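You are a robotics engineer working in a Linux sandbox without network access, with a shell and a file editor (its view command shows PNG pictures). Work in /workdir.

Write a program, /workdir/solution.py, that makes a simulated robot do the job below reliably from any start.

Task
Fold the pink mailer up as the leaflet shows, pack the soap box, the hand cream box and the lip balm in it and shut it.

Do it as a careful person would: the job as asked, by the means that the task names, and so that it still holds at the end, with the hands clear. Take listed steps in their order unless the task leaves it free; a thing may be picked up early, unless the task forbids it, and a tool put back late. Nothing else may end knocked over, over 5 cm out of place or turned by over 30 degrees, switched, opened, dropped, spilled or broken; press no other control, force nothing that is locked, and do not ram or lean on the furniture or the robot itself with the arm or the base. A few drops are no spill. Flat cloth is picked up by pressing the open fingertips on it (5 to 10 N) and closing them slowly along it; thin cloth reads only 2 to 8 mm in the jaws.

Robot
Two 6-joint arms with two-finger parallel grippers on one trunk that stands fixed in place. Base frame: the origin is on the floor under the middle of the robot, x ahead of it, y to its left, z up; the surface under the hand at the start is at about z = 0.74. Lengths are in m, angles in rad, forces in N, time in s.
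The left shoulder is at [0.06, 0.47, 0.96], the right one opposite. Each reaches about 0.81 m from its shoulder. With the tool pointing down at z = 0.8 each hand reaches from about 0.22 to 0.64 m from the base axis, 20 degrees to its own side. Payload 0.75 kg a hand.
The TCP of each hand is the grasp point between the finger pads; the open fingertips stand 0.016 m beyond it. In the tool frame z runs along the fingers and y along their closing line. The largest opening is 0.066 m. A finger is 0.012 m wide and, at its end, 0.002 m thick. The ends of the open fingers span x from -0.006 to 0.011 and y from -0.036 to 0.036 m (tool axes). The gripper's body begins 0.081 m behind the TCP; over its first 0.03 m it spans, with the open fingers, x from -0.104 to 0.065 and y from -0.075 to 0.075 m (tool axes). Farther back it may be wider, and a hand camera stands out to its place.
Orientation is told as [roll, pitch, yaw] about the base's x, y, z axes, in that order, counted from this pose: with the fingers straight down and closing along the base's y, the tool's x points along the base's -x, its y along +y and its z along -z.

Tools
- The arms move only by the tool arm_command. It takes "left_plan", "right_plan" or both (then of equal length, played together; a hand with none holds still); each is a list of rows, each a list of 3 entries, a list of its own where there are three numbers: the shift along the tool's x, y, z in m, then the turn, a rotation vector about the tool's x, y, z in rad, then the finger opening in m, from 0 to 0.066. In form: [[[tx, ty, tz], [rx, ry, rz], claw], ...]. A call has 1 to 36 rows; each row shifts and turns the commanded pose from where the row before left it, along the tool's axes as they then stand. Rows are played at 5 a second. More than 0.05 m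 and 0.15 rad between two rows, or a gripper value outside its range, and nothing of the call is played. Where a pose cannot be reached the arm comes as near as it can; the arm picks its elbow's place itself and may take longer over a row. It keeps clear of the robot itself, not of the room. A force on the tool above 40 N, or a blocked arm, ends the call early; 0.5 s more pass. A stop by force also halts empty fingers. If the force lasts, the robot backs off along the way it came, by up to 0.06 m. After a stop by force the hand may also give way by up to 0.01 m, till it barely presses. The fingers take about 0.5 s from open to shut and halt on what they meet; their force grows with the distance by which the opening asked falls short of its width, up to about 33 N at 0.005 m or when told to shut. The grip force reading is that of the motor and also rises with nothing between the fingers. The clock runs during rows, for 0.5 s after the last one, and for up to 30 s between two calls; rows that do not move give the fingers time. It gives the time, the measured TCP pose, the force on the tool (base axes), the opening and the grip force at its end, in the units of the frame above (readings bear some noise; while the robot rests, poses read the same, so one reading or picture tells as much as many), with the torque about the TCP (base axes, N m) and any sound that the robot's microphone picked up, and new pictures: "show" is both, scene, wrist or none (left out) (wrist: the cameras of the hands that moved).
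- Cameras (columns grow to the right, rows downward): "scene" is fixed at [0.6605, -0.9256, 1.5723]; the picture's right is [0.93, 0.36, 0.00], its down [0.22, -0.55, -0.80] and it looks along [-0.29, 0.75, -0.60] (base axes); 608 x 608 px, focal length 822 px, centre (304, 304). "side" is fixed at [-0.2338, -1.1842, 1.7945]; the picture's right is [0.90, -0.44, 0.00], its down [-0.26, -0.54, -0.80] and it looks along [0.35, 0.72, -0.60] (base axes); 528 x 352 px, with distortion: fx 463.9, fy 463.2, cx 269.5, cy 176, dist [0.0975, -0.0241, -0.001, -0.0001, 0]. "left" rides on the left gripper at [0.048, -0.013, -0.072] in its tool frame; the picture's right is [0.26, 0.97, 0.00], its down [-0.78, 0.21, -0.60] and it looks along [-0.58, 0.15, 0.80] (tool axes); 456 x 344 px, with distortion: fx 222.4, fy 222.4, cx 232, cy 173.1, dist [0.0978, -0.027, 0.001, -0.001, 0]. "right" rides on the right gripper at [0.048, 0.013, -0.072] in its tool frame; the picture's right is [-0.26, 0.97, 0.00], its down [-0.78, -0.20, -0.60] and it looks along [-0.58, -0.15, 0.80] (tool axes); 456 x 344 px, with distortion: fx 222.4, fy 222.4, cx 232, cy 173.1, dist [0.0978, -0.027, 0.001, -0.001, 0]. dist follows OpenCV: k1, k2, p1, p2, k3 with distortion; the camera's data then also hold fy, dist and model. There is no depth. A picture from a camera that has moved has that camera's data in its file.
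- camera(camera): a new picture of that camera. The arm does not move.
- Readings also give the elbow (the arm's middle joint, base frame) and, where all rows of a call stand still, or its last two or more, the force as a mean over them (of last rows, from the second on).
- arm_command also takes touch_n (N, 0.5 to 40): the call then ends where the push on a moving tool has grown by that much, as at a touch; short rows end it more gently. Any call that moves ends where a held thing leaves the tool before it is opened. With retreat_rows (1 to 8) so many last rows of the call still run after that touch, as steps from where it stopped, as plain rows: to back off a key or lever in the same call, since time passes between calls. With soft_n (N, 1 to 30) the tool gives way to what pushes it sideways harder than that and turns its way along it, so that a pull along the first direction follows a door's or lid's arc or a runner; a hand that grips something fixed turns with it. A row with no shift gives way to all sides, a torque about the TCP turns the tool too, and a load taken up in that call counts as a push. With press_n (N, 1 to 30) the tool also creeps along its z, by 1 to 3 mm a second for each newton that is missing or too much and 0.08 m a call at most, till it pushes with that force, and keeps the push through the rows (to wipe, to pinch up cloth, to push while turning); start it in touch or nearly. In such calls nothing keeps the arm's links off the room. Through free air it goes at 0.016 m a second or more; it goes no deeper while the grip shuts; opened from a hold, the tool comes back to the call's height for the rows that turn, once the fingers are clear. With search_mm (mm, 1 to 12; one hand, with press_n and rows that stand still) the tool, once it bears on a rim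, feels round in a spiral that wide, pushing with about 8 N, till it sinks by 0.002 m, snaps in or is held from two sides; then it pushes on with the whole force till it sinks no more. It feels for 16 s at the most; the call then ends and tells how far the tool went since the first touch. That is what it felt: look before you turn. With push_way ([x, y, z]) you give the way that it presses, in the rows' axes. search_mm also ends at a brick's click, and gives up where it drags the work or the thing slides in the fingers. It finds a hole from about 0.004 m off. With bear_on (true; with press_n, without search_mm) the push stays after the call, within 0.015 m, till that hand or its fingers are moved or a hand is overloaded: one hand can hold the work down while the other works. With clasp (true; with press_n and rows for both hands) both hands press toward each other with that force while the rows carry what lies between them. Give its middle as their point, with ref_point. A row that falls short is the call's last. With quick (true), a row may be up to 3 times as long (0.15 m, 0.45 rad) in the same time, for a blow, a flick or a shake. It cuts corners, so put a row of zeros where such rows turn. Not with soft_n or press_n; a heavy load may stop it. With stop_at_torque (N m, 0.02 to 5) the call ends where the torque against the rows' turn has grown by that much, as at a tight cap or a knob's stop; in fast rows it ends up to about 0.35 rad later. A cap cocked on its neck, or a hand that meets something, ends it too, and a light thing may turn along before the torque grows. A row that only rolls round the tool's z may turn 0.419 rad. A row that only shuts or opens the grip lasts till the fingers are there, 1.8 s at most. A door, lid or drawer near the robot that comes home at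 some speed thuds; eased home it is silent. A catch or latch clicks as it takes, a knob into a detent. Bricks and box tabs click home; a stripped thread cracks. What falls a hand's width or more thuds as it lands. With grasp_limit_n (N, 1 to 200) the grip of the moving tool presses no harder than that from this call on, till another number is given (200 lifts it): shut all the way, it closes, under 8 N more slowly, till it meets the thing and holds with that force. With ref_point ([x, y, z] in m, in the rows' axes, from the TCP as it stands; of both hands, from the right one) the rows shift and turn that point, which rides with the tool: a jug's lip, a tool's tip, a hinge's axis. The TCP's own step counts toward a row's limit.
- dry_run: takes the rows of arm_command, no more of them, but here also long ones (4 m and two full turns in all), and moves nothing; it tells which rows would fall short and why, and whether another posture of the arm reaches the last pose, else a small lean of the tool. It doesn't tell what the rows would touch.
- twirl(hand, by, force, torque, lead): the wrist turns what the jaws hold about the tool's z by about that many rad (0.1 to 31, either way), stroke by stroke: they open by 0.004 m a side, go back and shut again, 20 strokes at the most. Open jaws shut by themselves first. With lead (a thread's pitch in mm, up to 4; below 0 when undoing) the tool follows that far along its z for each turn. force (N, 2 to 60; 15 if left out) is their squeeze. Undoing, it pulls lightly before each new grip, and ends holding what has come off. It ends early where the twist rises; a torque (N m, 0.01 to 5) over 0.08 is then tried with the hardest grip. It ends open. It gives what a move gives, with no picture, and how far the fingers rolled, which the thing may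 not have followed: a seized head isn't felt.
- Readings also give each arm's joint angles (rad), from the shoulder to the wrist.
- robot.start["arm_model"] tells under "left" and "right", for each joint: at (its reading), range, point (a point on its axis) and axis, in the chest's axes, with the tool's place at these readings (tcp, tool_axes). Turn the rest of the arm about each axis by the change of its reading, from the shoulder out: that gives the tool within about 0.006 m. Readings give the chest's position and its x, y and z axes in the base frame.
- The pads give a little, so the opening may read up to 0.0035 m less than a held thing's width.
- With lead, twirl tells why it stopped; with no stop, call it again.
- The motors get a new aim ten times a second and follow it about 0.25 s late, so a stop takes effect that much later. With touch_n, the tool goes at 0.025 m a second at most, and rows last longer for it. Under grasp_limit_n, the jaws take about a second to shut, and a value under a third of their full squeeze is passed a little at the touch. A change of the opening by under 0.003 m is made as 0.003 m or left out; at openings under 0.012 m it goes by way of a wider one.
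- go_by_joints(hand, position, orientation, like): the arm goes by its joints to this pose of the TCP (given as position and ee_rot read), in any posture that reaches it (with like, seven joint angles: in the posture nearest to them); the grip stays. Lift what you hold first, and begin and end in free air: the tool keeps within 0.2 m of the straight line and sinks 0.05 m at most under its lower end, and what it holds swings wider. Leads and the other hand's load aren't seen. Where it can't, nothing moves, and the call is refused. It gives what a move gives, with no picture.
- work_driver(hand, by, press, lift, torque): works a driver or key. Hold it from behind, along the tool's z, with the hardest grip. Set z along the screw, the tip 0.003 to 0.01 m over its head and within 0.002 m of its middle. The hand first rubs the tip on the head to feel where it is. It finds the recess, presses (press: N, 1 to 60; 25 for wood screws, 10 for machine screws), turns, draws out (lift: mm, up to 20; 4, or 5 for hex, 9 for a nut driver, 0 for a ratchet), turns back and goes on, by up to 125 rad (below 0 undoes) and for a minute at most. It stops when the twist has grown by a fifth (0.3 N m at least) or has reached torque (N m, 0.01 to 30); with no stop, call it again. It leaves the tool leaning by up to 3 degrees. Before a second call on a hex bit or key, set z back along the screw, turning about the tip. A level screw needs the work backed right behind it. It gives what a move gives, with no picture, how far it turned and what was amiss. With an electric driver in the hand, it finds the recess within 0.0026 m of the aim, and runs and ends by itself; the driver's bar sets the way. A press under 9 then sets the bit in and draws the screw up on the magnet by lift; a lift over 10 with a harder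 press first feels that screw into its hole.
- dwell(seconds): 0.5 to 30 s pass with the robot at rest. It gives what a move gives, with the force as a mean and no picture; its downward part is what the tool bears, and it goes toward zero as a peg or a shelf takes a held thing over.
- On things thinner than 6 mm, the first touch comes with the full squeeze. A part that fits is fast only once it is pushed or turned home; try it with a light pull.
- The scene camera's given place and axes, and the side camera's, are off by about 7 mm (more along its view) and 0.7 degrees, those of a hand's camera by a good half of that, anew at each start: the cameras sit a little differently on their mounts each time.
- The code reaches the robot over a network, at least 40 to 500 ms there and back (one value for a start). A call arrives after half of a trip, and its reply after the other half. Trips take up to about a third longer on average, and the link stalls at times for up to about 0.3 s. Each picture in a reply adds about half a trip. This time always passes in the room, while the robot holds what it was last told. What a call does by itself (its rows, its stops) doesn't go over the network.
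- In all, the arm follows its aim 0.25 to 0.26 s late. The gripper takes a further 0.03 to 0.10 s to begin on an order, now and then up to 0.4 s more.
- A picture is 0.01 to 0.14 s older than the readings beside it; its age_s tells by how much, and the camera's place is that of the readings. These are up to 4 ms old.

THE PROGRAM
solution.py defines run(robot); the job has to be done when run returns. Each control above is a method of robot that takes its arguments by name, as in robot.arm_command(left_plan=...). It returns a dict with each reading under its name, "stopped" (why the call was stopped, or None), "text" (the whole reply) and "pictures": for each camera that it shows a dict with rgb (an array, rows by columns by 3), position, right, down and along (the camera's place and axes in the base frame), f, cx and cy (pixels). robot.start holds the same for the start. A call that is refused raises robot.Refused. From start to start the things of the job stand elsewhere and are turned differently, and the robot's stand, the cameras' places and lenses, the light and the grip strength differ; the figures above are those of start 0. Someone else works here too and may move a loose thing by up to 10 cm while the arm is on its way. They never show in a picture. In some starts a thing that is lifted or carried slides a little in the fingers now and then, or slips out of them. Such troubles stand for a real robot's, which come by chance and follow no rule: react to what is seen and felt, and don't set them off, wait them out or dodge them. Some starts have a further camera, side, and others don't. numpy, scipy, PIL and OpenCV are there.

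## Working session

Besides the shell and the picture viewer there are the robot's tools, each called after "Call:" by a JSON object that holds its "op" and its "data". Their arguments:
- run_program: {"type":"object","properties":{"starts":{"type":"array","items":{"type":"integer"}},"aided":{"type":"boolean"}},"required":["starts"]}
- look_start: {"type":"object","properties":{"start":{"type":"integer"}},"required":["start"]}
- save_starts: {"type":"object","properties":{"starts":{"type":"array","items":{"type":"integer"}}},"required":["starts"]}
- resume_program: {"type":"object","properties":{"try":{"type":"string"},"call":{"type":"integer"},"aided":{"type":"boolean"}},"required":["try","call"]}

Start 0 reads:
time_s: 0.0
left_position: [0.3325, 0.1199, 1.0285]
left_ee_rot: [0.019, 0.014, -0.005]
left_wrist_force: [0.2, 0.1, 0.5]
left_moment: [0.02, -0.01, 0.01]
left_finger_gap: 0.066
left_grasp_force: 0.1
left_joint angles: [0.909, 0.311, 0.0, 1.258, 0.0, 1.599, 0.904]
left_elbow: [0.1509, 0.3529, 1.227]
right_position: [0.3186, -0.1526, 1.0609]
right_ee_rot: [-0.017, 0.016, 0.003]
right_wrist_force: [-0.8, 0.7, -0.5]
right_moment: [0.01, -0.01, -0.02]
right_finger_gap: 0.066
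right_grasp_force: 0.0
right_joint angles: [0.887, 0.188, 0.0, 1.325, 0.002, 1.651, 0.881]
right_elbow: [0.1322, -0.3812, 1.2441]
chest position: [-0.0, 0.0001, 0.96]
chest axes: [[1.0, -0.0004, 0.0], [0.0004, 1.0, 0.0], [0.0, 0.0, 1.0]]
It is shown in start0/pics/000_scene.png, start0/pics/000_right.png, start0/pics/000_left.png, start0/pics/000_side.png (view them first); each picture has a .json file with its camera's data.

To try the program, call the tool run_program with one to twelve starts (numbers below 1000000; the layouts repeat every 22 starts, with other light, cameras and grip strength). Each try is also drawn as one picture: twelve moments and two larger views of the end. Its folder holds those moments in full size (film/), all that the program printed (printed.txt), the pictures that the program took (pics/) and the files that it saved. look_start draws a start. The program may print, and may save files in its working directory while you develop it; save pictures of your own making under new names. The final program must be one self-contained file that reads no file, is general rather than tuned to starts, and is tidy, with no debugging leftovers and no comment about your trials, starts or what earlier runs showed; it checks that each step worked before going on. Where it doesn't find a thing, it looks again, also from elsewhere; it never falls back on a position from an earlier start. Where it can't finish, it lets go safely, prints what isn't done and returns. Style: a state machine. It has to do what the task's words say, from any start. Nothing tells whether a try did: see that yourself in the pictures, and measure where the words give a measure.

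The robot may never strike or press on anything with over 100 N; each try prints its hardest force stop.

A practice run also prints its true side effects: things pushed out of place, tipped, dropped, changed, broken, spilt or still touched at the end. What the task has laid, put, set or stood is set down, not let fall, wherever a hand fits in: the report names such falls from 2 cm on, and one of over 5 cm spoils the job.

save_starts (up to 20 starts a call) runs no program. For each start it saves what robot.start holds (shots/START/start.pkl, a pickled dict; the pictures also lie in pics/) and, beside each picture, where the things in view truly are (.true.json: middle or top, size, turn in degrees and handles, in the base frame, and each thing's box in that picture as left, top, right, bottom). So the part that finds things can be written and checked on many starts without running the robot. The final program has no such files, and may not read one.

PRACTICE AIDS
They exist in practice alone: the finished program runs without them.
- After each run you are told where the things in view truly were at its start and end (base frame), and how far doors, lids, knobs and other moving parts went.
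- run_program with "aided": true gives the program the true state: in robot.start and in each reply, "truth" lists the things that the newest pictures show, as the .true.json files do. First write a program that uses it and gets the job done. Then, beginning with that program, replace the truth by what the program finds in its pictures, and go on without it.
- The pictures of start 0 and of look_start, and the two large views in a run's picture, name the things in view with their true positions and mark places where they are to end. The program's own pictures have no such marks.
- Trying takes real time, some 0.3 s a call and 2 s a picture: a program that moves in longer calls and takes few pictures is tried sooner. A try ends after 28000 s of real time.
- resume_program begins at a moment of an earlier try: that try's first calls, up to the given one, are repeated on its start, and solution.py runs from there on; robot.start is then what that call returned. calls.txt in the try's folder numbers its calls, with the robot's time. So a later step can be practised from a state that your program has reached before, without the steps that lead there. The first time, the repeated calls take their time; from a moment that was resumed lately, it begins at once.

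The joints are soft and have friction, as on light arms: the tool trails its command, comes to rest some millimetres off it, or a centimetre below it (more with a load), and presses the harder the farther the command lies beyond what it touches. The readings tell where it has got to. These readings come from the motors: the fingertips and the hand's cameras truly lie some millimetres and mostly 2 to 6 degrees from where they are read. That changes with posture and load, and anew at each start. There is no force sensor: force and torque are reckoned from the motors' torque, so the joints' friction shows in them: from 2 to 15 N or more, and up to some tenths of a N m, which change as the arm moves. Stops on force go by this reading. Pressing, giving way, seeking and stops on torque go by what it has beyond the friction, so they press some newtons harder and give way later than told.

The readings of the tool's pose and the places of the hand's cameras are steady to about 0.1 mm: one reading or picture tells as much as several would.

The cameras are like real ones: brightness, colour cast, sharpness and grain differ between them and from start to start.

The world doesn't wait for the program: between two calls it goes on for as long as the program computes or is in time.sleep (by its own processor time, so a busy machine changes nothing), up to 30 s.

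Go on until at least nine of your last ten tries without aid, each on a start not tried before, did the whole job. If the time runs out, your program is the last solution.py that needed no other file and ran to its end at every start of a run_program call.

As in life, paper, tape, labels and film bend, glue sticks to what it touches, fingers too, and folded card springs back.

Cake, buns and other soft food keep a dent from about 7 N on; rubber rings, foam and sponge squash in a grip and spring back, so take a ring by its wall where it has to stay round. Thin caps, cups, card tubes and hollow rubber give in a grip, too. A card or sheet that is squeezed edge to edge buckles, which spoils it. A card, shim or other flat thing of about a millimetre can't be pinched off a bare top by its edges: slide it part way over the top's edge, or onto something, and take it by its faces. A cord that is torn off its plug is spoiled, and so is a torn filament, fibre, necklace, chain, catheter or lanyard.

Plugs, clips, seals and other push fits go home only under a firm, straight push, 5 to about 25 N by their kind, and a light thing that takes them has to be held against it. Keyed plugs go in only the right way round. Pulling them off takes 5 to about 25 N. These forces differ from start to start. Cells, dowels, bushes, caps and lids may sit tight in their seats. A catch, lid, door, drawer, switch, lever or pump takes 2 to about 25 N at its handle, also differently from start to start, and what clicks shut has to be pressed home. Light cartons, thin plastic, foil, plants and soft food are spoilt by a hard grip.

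```bash
cd /workdir; ls -laR . | head -50; cat start0/pics/*.json; nproc; free -g
```

```text
.:
total 16
drwxr-xr-x  4 agent agent 4096 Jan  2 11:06 .
drwxr-xr-x 22 root  root  4096 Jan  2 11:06 ..
drwxr-xr-x  2 agent agent 4096 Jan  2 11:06 pics
drwxr-xr-x  3 agent agent 4096 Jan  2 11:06 start0

./pics:
total 8
drwxr-xr-x 2 agent agent 4096 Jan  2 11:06 .
drwxr-xr-x 4 agent agent 4096 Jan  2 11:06 ..

./start0:
total 12
drwxr-xr-x 3 agent agent 4096 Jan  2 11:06 .
drwxr-xr-x 4 agent agent 4096 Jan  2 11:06 ..
drwxr-xr-x 2 agent agent 4096 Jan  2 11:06 pics

./start0/pics:
total 1240
drwxr-xr-x 2 agent agent   4096 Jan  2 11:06 .
drwxr-xr-x 3 agent agent   4096 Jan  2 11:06 ..
-rw-r--r-- 1 agent agent    273 Jan  1  1970 000_left.json
-rw-r--r-- 1 agent agent 244826 Jan  1  1970 000_left.png
-rw-r--r-- 1 agent agent    271 Jan  1  1970 000_right.json
-rw-r--r-- 1 agent agent 222961 Jan  1  1970 000_right.png
-rw-r--r-- 1 agent agent    195 Jan  1  1970 000_scene.json
-rw-r--r-- 1 agent agent 471031 Jan  1  1970 000_scene.png
-rw-r--r-- 1 agent agent    279 Jan  1  1970 000_side.json
-rw-r--r-- 1 agent agent 302780 Jan  1  1970 000_side.png
{"position": [0.2847, 0.1047, 1.1009], "right": [-0.2503, 0.9679, 0.0232], "down": [0.7852, 0.189, 0.5896], "along": [0.5663, 0.1659, -0.8074], "f": 222.4, "cx": 232.0, "cy": 173.1, "fy": 222.4, "dist": [0.0978, -0.027, 0.001, -0.001, 0], "model": "radial", "age_s": 0.026}{"position": [0.2709, -0.1389, 1.1339], "right": [0.2517, 0.9676, -0.02], "down": [0.785, -0.192, 0.589], "along": [0.566, -0.1639, -0.8079], "f": 222.4, "cx": 232.0, "cy": 173.1, "fy": 222.4, "dist": [0.0978, -0.027, 0.001, -0.001, 0], "model": "radial", "age_s": 0.012}{"position": [0.6605, -0.9256, 1.5723], "right": [0.931, 0.365, 0.0], "down": [0.2174, -0.5545,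 -0.8033], "along": [-0.2932, 0.7478, -0.5956], "f": 821.9, "cx": 304.0, "cy": 304.0, "age_s": 0.12}{"position": [-0.2338, -1.1842, 1.7945], "right": [0.8986, -0.4387, 0.0], "down": [-0.2627, -0.5381, -0.8009], "along": [0.3514, 0.7197, -0.5988], "f": 463.9, "cx": 269.5, "cy": 176.0, "fy": 463.2, "dist": [0.0975, -0.0241, -0.001, -0.0001, 0], "model": "radial", "age_s": 0.076}2
               total        used        free      shared  buff/cache   available
Mem:               3           0           3           0           0           3
Swap:              0           0           0
```

View /workdir/start0/pics/000_scene.png

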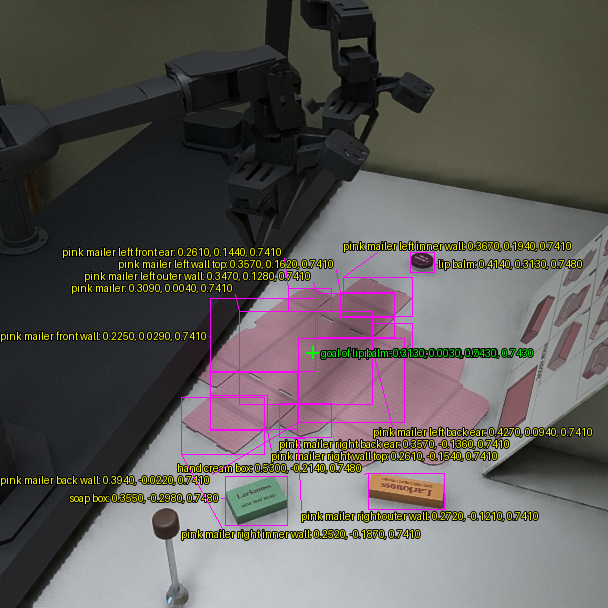

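View /workdir/start0/pics/000_right.png

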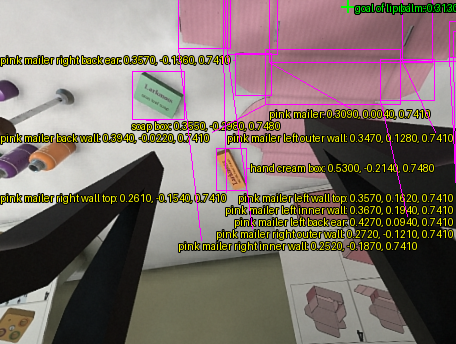

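View /workdir/start0/pics/000_left.png

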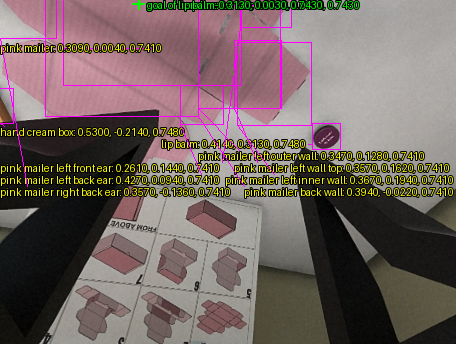

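View /workdir/start0/pics/000_side.png

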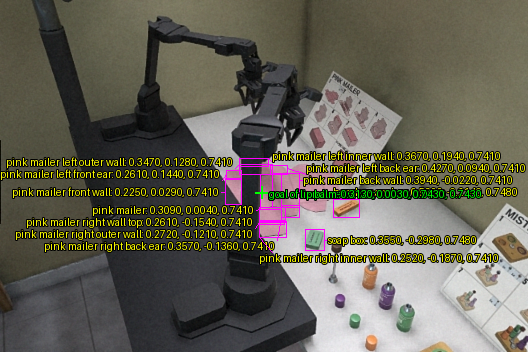

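Call:
{"op": "save_starts", "data": {"starts": [0,1,2,3,4,5,6,7,8,9,10,11,12,13,14,15,16,17,18,19]}}

```text
shots/0: start.pkl, pics/000_scene.true.json, pics/000_right.true.json, pics/000_left.true.json, pics/000_side.true.json
shots/1: start.pkl, pics/000_scene.true.json, pics/000_right.true.json, pics/000_left.true.json, pics/000_side.true.json
shots/2: start.pkl, pics/000_scene.true.json, pics/000_right.true.json, pics/000_left.true.json, pics/000_side.true.json
shots/3: start.pkl, pics/000_scene.true.json, pics/000_right.true.json, pics/000_left.true.json, pics/000_side.true.json
shots/4: start.pkl, pics/000_scene.true.json, pics/000_right.true.json, pics/000_left.true.json, pics/000_side.true.json
shots/5: start.pkl, pics/000_scene.true.json, pics/000_right.true.json, pics/000_left.true.json, pics/000_side.true.json
shots/6: start.pkl, pics/000_scene.true.json, pics/000_right.true.json, pics/000_left.true.json, pics/000_side.true.json
shots/7: start.pkl, pics/000_scene.true.json, pics/000_right.true.json, pics/000_left.true.json, pics/000_side.true.json
shots/8: start.pkl, pics/000_scene.true.json, pics/000_right.true.json, pics/000_left.true.json, pics/000_side.true.json
shots/9: start.pkl, pics/000_scene.true.json, pics/000_right.true.json, pics/000_left.true.json, pics/000_side.true.json
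shots/10: start.pkl, pics/000_scene.true.json, pics/000_right.true.json, pics/000_left.true.json, pics/000_side.true.json
shots/11: start.pkl, pics/000_scene.true.json, pics/000_right.true.json, pics/000_left.true.json, pics/000_side.true.json
shots/12: start.pkl, pics/000_scene.true.json, pics/000_right.true.json, pics/000_left.true.json, pics/000_side.true.json
shots/13: start.pkl, pics/000_scene.true.json, pics/000_right.true.json, pics/000_left.true.json, pics/000_side.true.json
shots/14: start.pkl, pics/000_scene.true.json, pics/000_right.true.json, pics/000_left.true.json, pics/000_side.true.json
shots/15: start.pkl, pics/000_scene.true.json, pics/000_right.true.json, pics/000_left.true.json, pics/000_side.true.json
shots/16: start.pkl, pics/000_scene.true.json, pics/000_right.true.json, pics/000_left.true.json, pics/000_side.true.json
shots/17: start.pkl, pics/000_scene.true.json, pics/000_right.true.json, pics/000_left.true.json, pics/000_side.true.json
shots/18: start.pkl, pics/000_scene.true.json, pics/000_right.true.json, pics/000_left.true.json, pics/000_side.true.json
shots/19: start.pkl, pics/000_scene.true.json, pics/000_right.true.json, pics/000_left.true.json, pics/000_side.true.json
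```

Call:
{"op": "save_starts", "data": {"starts": [20,21]}}

```text
shots/20: start.pkl, pics/000_scene.true.json, pics/000_right.true.json, pics/000_left.true.json, pics/000_side.true.json
shots/21: start.pkl, pics/000_scene.true.json, pics/000_right.true.json, pics/000_left.true.json, pics/000_side.true.json
```

```bash
cd /workdir; ls shots/0/pics; python3 -c "
import json,pickle
d=json.load(open('shots/0/pics/000_scene.true.json'))
print(type(d))
if isinstance(d,dict):
  for k,v in d.items(): print(k,v)
else:
  for v in d: print(v)
s=pickle.load(open('shots/0/start.pkl','rb'))
for k,v in s.items():
  if k!='pictures': print(k,v)
for k,v in s['pictures'].items(): print(k,{a:(b if a!='rgb' else b.shape) for a,b in v.items()})
"; python3 -V; pip list 2>/dev/null
```

```text
000_left.json
000_left.png
000_left.true.json
000_right.json
000_right.png
000_right.true.json
000_scene.json
000_scene.png
000_scene.true.json
000_side.json
000_side.png
000_side.true.json
<class 'dict'>
time_s 0.0
things [{'name': 'pink mailer', 'centre': [0.309, 0.004, 0.741], 'size': [0.196, 0.113, 0.003], 'yaw': -107.0, 'tilt': 0, 'foot_top_z': [0.74, 0.743], 'box': [239, 311, 372, 404]}, {'name': 'soap box', 'centre': [0.355, -0.298, 0.748], 'size': [0.068, 0.044, 0.017], 'yaw': 45.0, 'tilt': 0, 'foot_top_z': [0.74, 0.757], 'box': [225, 476, 287, 525]}, {'name': 'pink mailer inside', 'top': [0.313, 0.003, 0.743], 'size': [0.152, 0.086], 'yaw': -107.0}, {'name': 'hand cream box', 'centre': [0.53, -0.214, 0.748], 'size': [0.095, 0.028, 0.017], 'yaw': -170.0, 'tilt': 0, 'foot_top_z': [0.74, 0.757], 'box': [368, 473, 444, 509]}, {'name': 'lip balm', 'centre': [0.414, 0.313, 0.748], 'size': [0.042, 0.042, 0.016], 'yaw': 162.0, 'tilt': 0, 'foot_top_z': [0.74, 0.756], 'box': [410, 252, 434, 272]},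 {'name': 'pink mailer left outer wall', 'centre': [0.347, 0.128, 0.741], 'moves': 'turns', 'axis': [0.96, -0.29, 0.0], 'pivot': [0.338, 0.098, 0.741], 'now': -0.0, 'shut_open': [90.0, 0.0], 'box': [317, 293, 394, 337]}, {'name': 'pink mailer left wall top', 'centre': [0.357, 0.162, 0.741], 'moves': 'turns', 'axis': [0.96, -0.29, 0.0], 'pivot': [0.356, 0.158, 0.741], 'now': 0.0, 'shut_open': [90.0, 0.0], 'box': [340, 292, 394, 317]}, {'name': 'pink mailer left front ear', 'centre': [0.261, 0.144, 0.741], 'handles': [[0.27, 0.161, 0.741]], 'moves': 'turns', 'axis': [0.96, -0.29, 0.0], 'pivot': [0.252, 0.12, 0.741], 'now': -0.0, 'shut_open': [90.0, 0.0], 'box': [288, 288, 331, 311]}, {'name': 'pink mailer left inner wall', 'centre': [0.367, 0.194, 0.741], 'handles': [[0.373, 0.217, 0.741]], 'moves': 'turns', 'axis': [0.96, -0.29, 0.0], 'pivot': [0.358, 0.165, 0.741], 'now': 0.0, 'shut_open': [90.0, 0.0], 'box': [343, 277, 412, 316]}, {'name': 'pink mailer left back ear', 'centre': [0.427, 0.094, 0.741], 'handles': [[0.429, 0.113, 0.741]], 'moves': 'turns', 'axis': [0.96, -0.29, 0.0], 'pivot': [0.422, 0.069, 0.741], 'now': 0.0, 'shut_open': [90.0, 0.0], 'box': [373, 323, 412, 353]}, {'name': 'pink mailer front wall', 'centre': [0.225, 0.029, 0.741], 'moves': 'turns', 'axis': [0.29, 0.96, 0.0], 'pivot': [0.255, 0.02, 0.741], 'now': 0.0, 'shut_open': [90.0, 0.0], 'box': [210, 298, 315, 371]}, {'name': 'pink mailer right back ear', 'centre': [0.357, -0.136, 0.741], 'handles': [[0.348, -0.154, 0.741]], 'moves': 'turns', 'axis': [-0.96, 0.29, 0.0], 'pivot': [0.367, -0.113, 0.741], 'now': 0.0, 'shut_open': [90.0, 0.0], 'box': [279, 403, 331, 437]}, {'name': 'pink mailer right wall top', 'centre': [0.261, -0.154, 0.741], 'moves': 'turns', 'axis': [-0.96, 0.29, 0.0], 'pivot': [0.263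, -0.151, 0.741], 'now': 0.0, 'shut_open': [90.0, 0.0], 'box': [210, 395, 267, 430]}, {'name': 'pink mailer right outer wall', 'centre': [0.272, -0.121, 0.741], 'moves': 'turns', 'axis': [-0.96, 0.29, 0.0], 'pivot': [0.281, -0.09, 0.741], 'now': -0.0, 'shut_open': [90.0, 0.0], 'box': [210, 372, 297, 429]}, {'name': 'pink mailer back wall', 'centre': [0.394, -0.022, 0.741], 'moves': 'turns', 'axis': [-0.29, -0.96, 0.0], 'pivot': [0.363, -0.013, 0.741], 'now': -0.0, 'shut_open': [90.0, 0.0], 'box': [298, 338, 404, 422]}, {'name': 'pink mailer right inner wall', 'centre': [0.252, -0.187, 0.741], 'handles': [[0.245, -0.209, 0.741]], 'moves': 'turns', 'axis': [-0.96, 0.29, 0.0], 'pivot': [0.261, -0.157, 0.741], 'now': 0.0, 'shut_open': [90.0, 0.0], 'box': [181, 397, 264, 454]}]
stopped None
text time_s: 0.0
left_position: [0.3325, 0.1199, 1.0285]
left_ee_rot: [0.019, 0.014, -0.005]
left_wrist_force: [0.2, 0.1, 0.5]
left_moment: [0.02, -0.01, 0.01]
left_finger_gap: 0.066
left_grasp_force: 0.1
left_joint angles: [0.909, 0.311, 0.0, 1.258, 0.0, 1.599, 0.904]
left_elbow: [0.1509, 0.3529, 1.227]
right_position: [0.3186, -0.1526, 1.0609]
right_ee_rot: [-0.017, 0.016, 0.003]
right_wrist_force: [-0.8, 0.7, -0.5]
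right_moment: [0.01, -0.01, -0.02]
right_finger_gap: 0.066
right_grasp_force: 0.0
right_joint angles: [0.887, 0.188, 0.0, 1.325, 0.002, 1.651, 0.881]
right_elbow: [0.1322, -0.3812, 1.2441]
chest position: [-0.0, 0.0001, 0.96]
chest axes: [[1.0, -0.0004, 0.0], [0.0004, 1.0, 0.0], [0.0, 0.0, 1.0]]
time_s 0.0
left_position [0.3325, 0.1199, 1.0285]
left_ee_rot [0.019, 0.014, -0.005]
left_wrist_force [0.2, 0.1, 0.5]
left_moment [0.02, -0.01, 0.01]
left_finger_gap 0.066
left_grasp_force 0.1
left_joint angles [0.909, 0.311, 0.0, 1.258, 0.0, 1.599, 0.904]
left_elbow [0.1509, 0.3529, 1.227]
right_position [0.3186, -0.1526, 1.0609]
right_ee_rot [-0.017, 0.016, 0.003]
right_wrist_force [-0.8, 0.7, -0.5]
right_moment [0.01, -0.01, -0.02]
right_finger_gap 0.066
right_grasp_force 0.0
right_joint angles [0.887, 0.188, 0.0, 1.325, 0.002, 1.651, 0.881]
right_elbow [0.1322, -0.3812, 1.2441]
chest position [-0.0, 0.0001, 0.96]
chest axes [[1.0, -0.0004, 0.0], [0.0004, 1.0, 0.0], [0.0, 0.0, 1.0]]
arm_model {'left': {'at': [0.90967, 0.31067, 0.0, 1.25751, 0.00017, 1.59802, 0.90356], 'range': [[-3.05433, 3.05433], [-1.81514, 1.22173], [0.0, 0.0], [0.03491, 3.10669], [-3.05433, 3.05433], [-1.8326, 2.19911], [-3.05433, 3.05433]], 'point': [[0.06, 0.47, -0.0481], [0.06, 0.47, 0.0], [0.06, 0.47, 0.0], [0.1511, 0.3529, 0.2674], [0.2739, 0.195, 0.268], [0.3353, 0.1161, 0.2682], [0.3337, 0.1181, 0.1635]], 'axis': [[0.0, 0.0, -1.0], [0.7893, 0.614, 0.0], [0.0, 0.0, 0.0], [0.7893, 0.614, 0.0], [-0.614, 0.7893, -0.0026], [0.7893, 0.614, -0.0001], [0.0152, -0.0194, 0.9997]], 'slides': [False, False, False, False, False, False, False], 'tcp': [0.3323, 0.1199, 0.0685], 'tool_axes': [[-0.9999, 0.0052, 0.0145], [0.0055, 0.9998, 0.0193], [-0.0144, 0.0194, -0.9997]]}, 'right': {'at': [0.8868, 0.18867, 0.0, 1.32523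, 0.00105, 1.65126, 0.88122], 'range': [[-3.05433, 3.05433], [-1.81514, 1.22173], [0.0, 0.0], [0.03491, 3.10669], [-3.05433, 3.05433], [-1.8326, 2.19911], [-3.05433, 3.05433]], 'point': [[0.06, -0.47, -0.048], [0.06, -0.47, 0.0], [0.06, -0.47, 0.0], [0.1325, -0.381, 0.2835], [0.2587, -0.2263, 0.2949], [0.3218, -0.1489, 0.3005], [0.3202, -0.1508, 0.1958]], 'axis': [[0.0, 0.0, 1.0], [-0.775, 0.6319, 0.0], [0.0, 0.0, 0.0], [-0.775, 0.6319, 0.0], [0.6309, 0.7738, 0.0568], [-0.7751, 0.6319, 0.001], [-0.0157, -0.0176, -0.9997]], 'slides': [False, False, False, False, False, False, False], 'tcp': [0.3187, -0.1524, 0.1008], 'tool_axes': [[-0.9999, -0.0047, 0.0149], [-0.0049, 0.9998, -0.0175], [-0.0149, -0.0176, -0.9997]]}}
scene {'position': array([ 0.6605, -0.9256,  1.5723]), 'right': array([0.931, 0.365, 0.   ]), 'down': array([ 0.2174, -0.5545, -0.8033]), 'along': array([-0.2932,  0.7478, -0.5956]), 'f': 821.9, 'cx': 304.0, 'cy': 304.0, 'age_s': 0.12, 'rgb': (608, 608, 3)}
right {'position': array([ 0.2709, -0.1389,  1.1339]), 'right': array([ 0.2517,  0.9676, -0.02  ]), 'down': array([ 0.785, -0.192,  0.589]), 'along': array([ 0.566 , -0.1639, -0.8079]), 'f': 222.4, 'cx': 232.0, 'cy': 173.1, 'fy': 222.4, 'dist': array([ 0.0978, -0.027 ,  0.001 , -0.001 ,  0.    ]), 'model': 'radial', 'age_s': 0.012, 'rgb': (344, 456, 3)}
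left {'position': array([0.2847, 0.1047, 1.1009]), 'right': array([-0.2503,  0.9679,  0.0232]), 'down': array([0.7852, 0.189 , 0.5896]), 'along': array([ 0.5663,  0.1659, -0.8074]), 'f': 222.4, 'cx': 232.0, 'cy': 173.1, 'fy': 222.4, 'dist': array([ 0.0978, -0.027 ,  0.001 , -0.001 ,  0.    ]), 'model': 'radial', 'age_s': 0.026, 'rgb': (344, 456, 3)}
side {'position': array([-0.2338, -1.1842,  1.7945]), 'right': array([ 0.8986, -0.4387,  0.    ]), 'down': array([-0.2627, -0.5381, -0.8009]), 'along': array([ 0.3514,  0.7197, -0.5988]), 'f': 463.9, 'cx': 269.5, 'cy': 176.0, 'fy': 463.2, 'dist': array([ 0.0975, -0.0241, -0.001 , -0.0001,  0.    ]), 'model': 'radial', 'age_s': 0.076, 'rgb': (352, 528, 3)}
Python 3.13.15
```

View /workdir/shots/0/pics/000_scene.png

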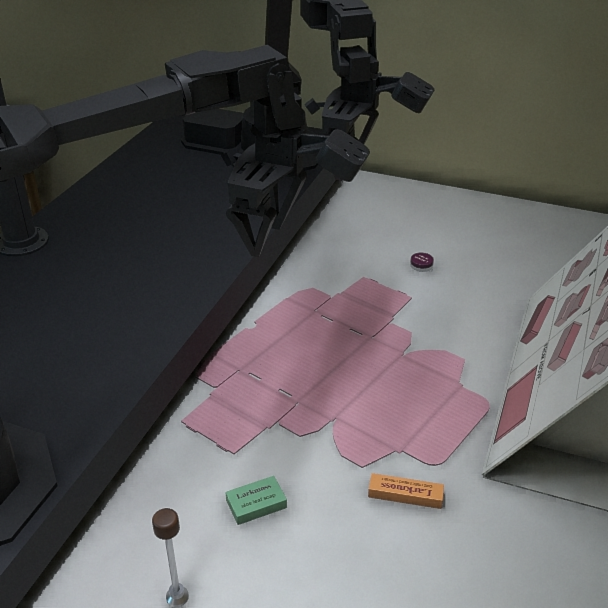

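```bash
cd /workdir; mkdir -p v; python3 -c "
import cv2,numpy as np
for g in range(4):
  ims=[]
  for i in range(g*6,g*6+6):
    if i<22:
      im=cv2.imread(f'shots/{i}/pics/000_scene.png'); im=cv2.resize(im,(608,608)); cv2.putText(im,str(i),(10,30),0,1,(0,255,255),2)
    else: im=np.zeros((608,608,3),np.uint8)
    ims.append(im)
  cv2.imwrite(f'v/scenes{g}.png',np.vstack([np.hstack(ims[:3]),np.hstack(ims[3:])]))
"
python3 -c "
import json,glob
for i in range(22):
  th={}
  for f in glob.glob(f'shots/{i}/pics/*.true.json'):
    for t in json.load(open(f))['things']: th[t['name']]=t
  print(i,len(th),[ (n,t.get('centre',t.get('top')),t.get('size'),t.get('yaw')) for n,t in th.items() if 'size' in t])
  print('    ',sorted(n.replace('pink mailer ','') for n,t in th.items() if 'size' not in t) if i<3 else '', json.load(open(f'shots/{i}/pics/000_scene.json'))['position'])
"
```

```text
0 16 [('pink mailer', [0.309, 0.004, 0.741], [0.196, 0.113, 0.003], -107.0), ('soap box', [0.355, -0.298, 0.748], [0.068, 0.044, 0.017], 45.0), ('pink mailer inside', [0.313, 0.003, 0.743], [0.152, 0.086], -107.0), ('hand cream box', [0.53, -0.214, 0.748], [0.095, 0.028, 0.017], -170.0), ('lip balm', [0.414, 0.313, 0.748], [0.042, 0.042, 0.016], 162.0)]
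     ['back wall', 'front wall', 'left back ear', 'left front ear', 'left inner wall', 'left outer wall', 'left wall top', 'right back ear', 'right inner wall', 'right outer wall', 'right wall top'] [0.6605, -0.9256, 1.5723]
1 16 [('pink mailer', [0.324, 0.023, 0.741], [0.196, 0.113, 0.003], -86.0), ('soap box', [0.33, -0.261, 0.748], [0.068, 0.044, 0.017], -8.0), ('pink mailer inside', [0.328, 0.023, 0.743], [0.152, 0.086], -86.0), ('hand cream box', [0.449, -0.359, 0.748], [0.095, 0.028, 0.017], -97.0), ('lip balm', [0.584, 0.282, 0.748], [0.042, 0.042, 0.016], -57.0)]
     ['back wall', 'front wall', 'left back ear', 'left front ear', 'left inner wall', 'left lid wing', 'left outer wall', 'left wall top', 'lid', 'right inner wall', 'right wall top'] [0.5997, -0.7138, 1.4819]
2 16 [('pink mailer', [0.277, 0.09, 0.741], [0.196, 0.113, 0.003], -119.0), ('soap box', [0.502, -0.235, 0.748], [0.068, 0.044, 0.017], 113.0), ('pink mailer inside', [0.281, 0.088, 0.743], [0.152, 0.086], -119.0), ('hand cream box', [0.36, -0.227, 0.748], [0.095, 0.028, 0.017], -76.0), ('lip balm', [0.374, 0.407, 0.748], [0.042, 0.042, 0.016], 75.0), ('caddy handle', [0.325, -0.355, 0.812], [0.028, 0.028, 0.144], -180.0)]
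     ['back wall', 'front wall', 'left outer wall', 'lid', 'right back ear', 'right inner wall', 'right lid wing', 'right outer wall', 'right wall top', 'tuck flap'] [-0.158, -0.4257, 1.4147]
3 16 [('pink mailer', [0.351, -0.08, 0.741], [0.196, 0.113, 0.003], -59.0), ('soap box', [0.307, -0.333, 0.748], [0.068, 0.044, 0.017], 51.0), ('pink mailer inside', [0.354, -0.078, 0.743], [0.152, 0.086], -59.0), ('hand cream box', [0.65, -0.157, 0.748], [0.095, 0.028, 0.017], 40.0), ('lip balm', [0.495, 0.374, 0.748], [0.042, 0.042, 0.016], 134.0), ('caddy handle', [0.375, -0.405, 0.812], [0.028, 0.028, 0.144], 180.0)]
      [-0.449, -0.8448, 2.0989]
4 16 [('pink mailer', [0.327, 0.015, 0.741], [0.196, 0.113, 0.003], -116.0), ('soap box', [0.546, -0.252, 0.748], [0.068, 0.044, 0.017], -73.0), ('pink mailer inside', [0.33, 0.013, 0.743], [0.152, 0.086], -116.0), ('hand cream box', [0.352, -0.261, 0.748], [0.095, 0.028, 0.017], 92.0), ('lip balm', [0.573, 0.244, 0.748], [0.042, 0.042, 0.016], -37.0), ('caddy handle', [0.375, -0.405, 0.812], [0.028, 0.028, 0.144], -180.0), ('orange bottle', [0.455, -0.465, 0.782], [0.036, 0.036, 0.084], -90.0)]
      [0.2638, 0.5427, 1.5419]
5 16 [('pink mailer', [0.299, -0.036, 0.741], [0.196, 0.113, 0.003], -77.0), ('soap box', [0.362, -0.336, 0.748], [0.068, 0.044, 0.017], 6.0), ('pink mailer inside', [0.303, -0.035, 0.743], [0.152, 0.086], -77.0), ('hand cream box', [0.602, -0.33, 0.748], [0.095, 0.028, 0.017], 137.0), ('lip balm', [0.326, 0.419, 0.748], [0.042, 0.042, 0.016], -86.0), ('caddy handle', [0.325, -0.455, 0.812], [0.028, 0.028, 0.144], 180.0)]
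      [-0.0379, -0.4695, 1.5922]
6 16 [('pink mailer', [0.313, -0.018, 0.741], [0.196, 0.113, 0.003], -63.0), ('soap box', [0.573, -0.217, 0.748], [0.068, 0.044, 0.017], 169.0), ('pink mailer inside', [0.317, -0.016, 0.743], [0.152, 0.086], -63.0), ('hand cream box', [0.445, -0.362, 0.748], [0.095, 0.028, 0.017], 71.0), ('lip balm', [0.419, 0.311, 0.748], [0.042, 0.042, 0.016], 117.0), ('caddy handle', [0.375, -0.405, 0.812], [0.028, 0.028, 0.144], 180.0)]
      [0.0893, -0.7426, 1.3219]
7 16 [('pink mailer', [0.304, 0.03, 0.741], [0.196, 0.113, 0.003], -102.0), ('soap box', [0.313, -0.315, 0.748], [0.068, 0.044, 0.017], 43.0), ('pink mailer inside', [0.308, 0.029, 0.743], [0.152, 0.086], -102.0), ('hand cream box', [0.394, -0.226, 0.748], [0.095, 0.028, 0.017], 86.0), ('lip balm', [0.484, 0.231, 0.748], [0.042, 0.042, 0.016], -93.0)]
      [0.5476, 0.5075, 1.551]
8 16 [('pink mailer', [0.278, -0.046, 0.741], [0.196, 0.113, 0.003], -74.0), ('soap box', [0.308, -0.387, 0.748], [0.068, 0.044, 0.017], -10.0), ('pink mailer inside', [0.281, -0.045, 0.743], [0.152, 0.086], -74.0), ('hand cream box', [0.403, -0.319, 0.748], [0.095, 0.028, 0.017], -75.0), ('lip balm', [0.344, 0.384, 0.748], [0.042, 0.042, 0.016], 117.0), ('caddy handle', [0.325, -0.455, 0.812], [0.028, 0.028, 0.144], 180.0)]
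      [0.7091, 0.3979, 1.6381]
9 16 [('pink mailer', [0.342, 0.004, 0.741], [0.196, 0.113, 0.003], -90.0), ('soap box', [0.456, -0.199, 0.748], [0.068, 0.044, 0.017], -177.0), ('pink mailer inside', [0.346, 0.005, 0.743], [0.152, 0.086], -90.0), ('hand cream box', [0.344, -0.295, 0.748], [0.095, 0.028, 0.017], 63.0), ('lip balm', [0.6, 0.242, 0.748], [0.042, 0.042, 0.016], 17.0), ('caddy handle', [0.375, -0.405, 0.812], [0.028, 0.028, 0.144], -180.0)]
      [0.7712, -0.4997, 1.5371]
10 16 [('pink mailer', [0.366, -0.082, 0.741], [0.196, 0.113, 0.003], -68.0), ('soap box', [0.434, -0.366, 0.748], [0.068, 0.044, 0.017], -6.0), ('pink mailer inside', [0.37, -0.081, 0.743], [0.152, 0.086], -68.0), ('hand cream box', [0.558, -0.224, 0.748], [0.095, 0.028, 0.017], -140.0), ('lip balm', [0.571, 0.208, 0.748], [0.042, 0.042, 0.016], -119.0), ('caddy handle', [0.425, -0.455, 0.812], [0.028, 0.028, 0.144], 180.0)]
      [0.267, -0.7516, 1.3979]
11 16 [('pink mailer', [0.295, -0.063, 0.741], [0.196, 0.113, 0.003], -86.0), ('soap box', [0.494, -0.277, 0.748], [0.068, 0.044, 0.017], 132.0), ('pink mailer inside', [0.299, -0.062, 0.743], [0.152, 0.086], -86.0), ('hand cream box', [0.359, -0.384, 0.748], [0.095, 0.028, 0.017], -170.0), ('lip balm', [0.409, 0.186, 0.748], [0.042, 0.042, 0.016], 105.0), ('caddy handle', [0.325, -0.455, 0.812], [0.028, 0.028, 0.144], 180.0), ('orange bottle', [0.405, -0.515, 0.782], [0.036, 0.036, 0.084], -90.0)]
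      [0.6872, 0.3635, 1.5135]
12 16 [('pink mailer', [0.341, -0.007, 0.741], [0.196, 0.113, 0.003], -80.0), ('soap box', [0.501, -0.214, 0.748], [0.068, 0.044, 0.017], 25.0), ('pink mailer inside', [0.345, -0.006, 0.743], [0.152, 0.086], -80.0), ('hand cream box', [0.283, -0.346, 0.748], [0.095, 0.028, 0.017], 126.0), ('lip balm', [0.559, 0.326, 0.748], [0.042, 0.042, 0.016], -83.0), ('caddy handle', [0.375, -0.405, 0.812], [0.028, 0.028, 0.144], -180.0)]
      [-0.1818, -0.5704, 1.3366]
13 16 [('pink mailer', [0.379, 0.022, 0.741], [0.196, 0.113, 0.003], -60.0), ('soap box', [0.562, -0.22, 0.748], [0.068, 0.044, 0.017], -130.0), ('pink mailer inside', [0.382, 0.024, 0.743], [0.152, 0.086], -60.0), ('hand cream box', [0.468, -0.358, 0.748], [0.095, 0.028, 0.017], -145.0), ('lip balm', [0.529, 0.377, 0.748], [0.042, 0.042, 0.016], 86.0), ('caddy handle', [0.375, -0.405, 0.812], [0.028, 0.028, 0.144], 180.0)]
      [0.1321, -0.465, 1.6355]
14 16 [('pink mailer', [0.325, -0.003, 0.741], [0.196, 0.113, 0.003], -73.0), ('soap box', [0.283, -0.339, 0.748], [0.068, 0.044, 0.017], -116.0), ('pink mailer inside', [0.329, -0.002, 0.743], [0.152, 0.086], -73.0), ('hand cream box', [0.446, -0.337, 0.748], [0.095, 0.028, 0.017], 117.0), ('lip balm', [0.37, 0.24, 0.748], [0.042, 0.042, 0.016], -12.0), ('caddy handle', [0.325, -0.455, 0.812], [0.028, 0.028, 0.144], 180.0), ('orange bottle', [0.405, -0.515, 0.782], [0.036, 0.036, 0.084], -90.0)]
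      [-0.3625, -0.9473, 2.0537]
15 16 [('pink mailer', [0.332, 0.022, 0.741], [0.196, 0.113, 0.003], -100.0), ('soap box', [0.489, -0.23, 0.748], [0.068, 0.044, 0.017], -61.0), ('pink mailer inside', [0.336, 0.021, 0.743], [0.152, 0.086], -100.0), ('hand cream box', [0.32, -0.329, 0.748], [0.095, 0.028, 0.017], 170.0), ('lip balm', [0.343, 0.357, 0.748], [0.042, 0.042, 0.016], -38.0), ('caddy handle', [0.325, -0.405, 0.812], [0.028, 0.028, 0.144], 180.0)]
      [0.5835, -0.5497, 1.5364]
16 16 [('pink mailer', [0.362, 0.064, 0.741], [0.196, 0.113, 0.003], -126.0), ('soap box', [0.346, -0.317, 0.748], [0.068, 0.044, 0.017], -17.0), ('pink mailer inside', [0.365, 0.062, 0.743], [0.152, 0.086], -126.0), ('hand cream box', [0.367, -0.205, 0.748], [0.095, 0.028, 0.017], -19.0), ('lip balm', [0.583, 0.257, 0.748], [0.042, 0.042, 0.016], -178.0)]
      [-0.1765, -0.5815, 1.8283]
17 16 [('pink mailer', [0.278, 0.0, 0.741], [0.196, 0.113, 0.003], -70.0), ('soap box', [0.438, -0.354, 0.748], [0.068, 0.044, 0.017], -117.0), ('pink mailer inside', [0.282, 0.001, 0.743], [0.152, 0.086], -70.0), ('hand cream box', [0.286, -0.289, 0.748], [0.095, 0.028, 0.017], -147.0), ('lip balm', [0.531, 0.343, 0.748], [0.042, 0.042, 0.016], 126.0), ('caddy handle', [0.325, -0.455, 0.812], [0.028, 0.028, 0.144], -180.0), ('orange bottle', [0.405, -0.515, 0.782], [0.036, 0.036, 0.084], -90.0)]
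      [-0.0354, -0.7699, 1.87]
18 16 [('pink mailer', [0.243, -0.075, 0.741], [0.196, 0.113, 0.003], -98.0), ('soap box', [0.47, -0.339, 0.748], [0.068, 0.044, 0.017], -57.0), ('pink mailer inside', [0.247, -0.075, 0.743], [0.152, 0.086], -98.0), ('hand cream box', [0.363, -0.316, 0.748], [0.095, 0.028, 0.017], 87.0), ('lip balm', [0.424, 0.204, 0.748], [0.042, 0.042, 0.016], -38.0), ('caddy handle', [0.325, -0.455, 0.812], [0.028, 0.028, 0.144], -180.0), ('orange bottle', [0.405, -0.515, 0.782], [0.036, 0.036, 0.084], -90.0)]
      [0.2412, -0.5832, 1.622]
19 16 [('pink mailer', [0.346, 0.015, 0.741], [0.196, 0.113, 0.003], -102.0), ('soap box', [0.335, -0.309, 0.748], [0.068, 0.044, 0.017], 0.0), ('pink mailer inside', [0.35, 0.014, 0.743], [0.152, 0.086], -102.0), ('hand cream box', [0.629, -0.304, 0.748], [0.095, 0.028, 0.017], 140.0), ('lip balm', [0.446, 0.354, 0.748], [0.042, 0.042, 0.016], -1.0)]
      [0.2173, 0.507, 1.6622]
20 16 [('pink mailer', [0.285, -0.093, 0.741], [0.196, 0.113, 0.003], -100.0), ('soap box', [0.394, -0.422, 0.748], [0.068, 0.044, 0.017], -130.0), ('pink mailer inside', [0.288, -0.094, 0.743], [0.152, 0.086], -100.0), ('hand cream box', [0.483, -0.278, 0.748], [0.095, 0.028, 0.017], 51.0), ('lip balm', [0.267, 0.373, 0.748], [0.042, 0.042, 0.016], 112.0), ('caddy handle', [0.325, -0.455, 0.812], [0.028, 0.028, 0.144], 180.0), ('orange bottle', [0.405, -0.515, 0.782], [0.036, 0.036, 0.084], -90.0)]
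      [0.051, -0.6072, 1.6299]
21 16 [('pink mailer', [0.305, 0.031, 0.741], [0.196, 0.113, 0.003], -100.0), ('soap box', [0.481, -0.411, 0.748], [0.068, 0.044, 0.017], 33.0), ('pink mailer inside', [0.309, 0.03, 0.743], [0.152, 0.086], -100.0), ('hand cream box', [0.417, -0.241, 0.748], [0.095, 0.028, 0.017], -13.0), ('lip balm', [0.532, 0.189, 0.748], [0.042, 0.042, 0.016], -153.0), ('caddy handle', [0.325, -0.455, 0.812], [0.028, 0.028, 0.144], 180.0), ('orange bottle', [0.405, -0.515, 0.782], [0.036, 0.036, 0.084], -90.0)]
      [0.1483, -0.5438, 1.6094]
```

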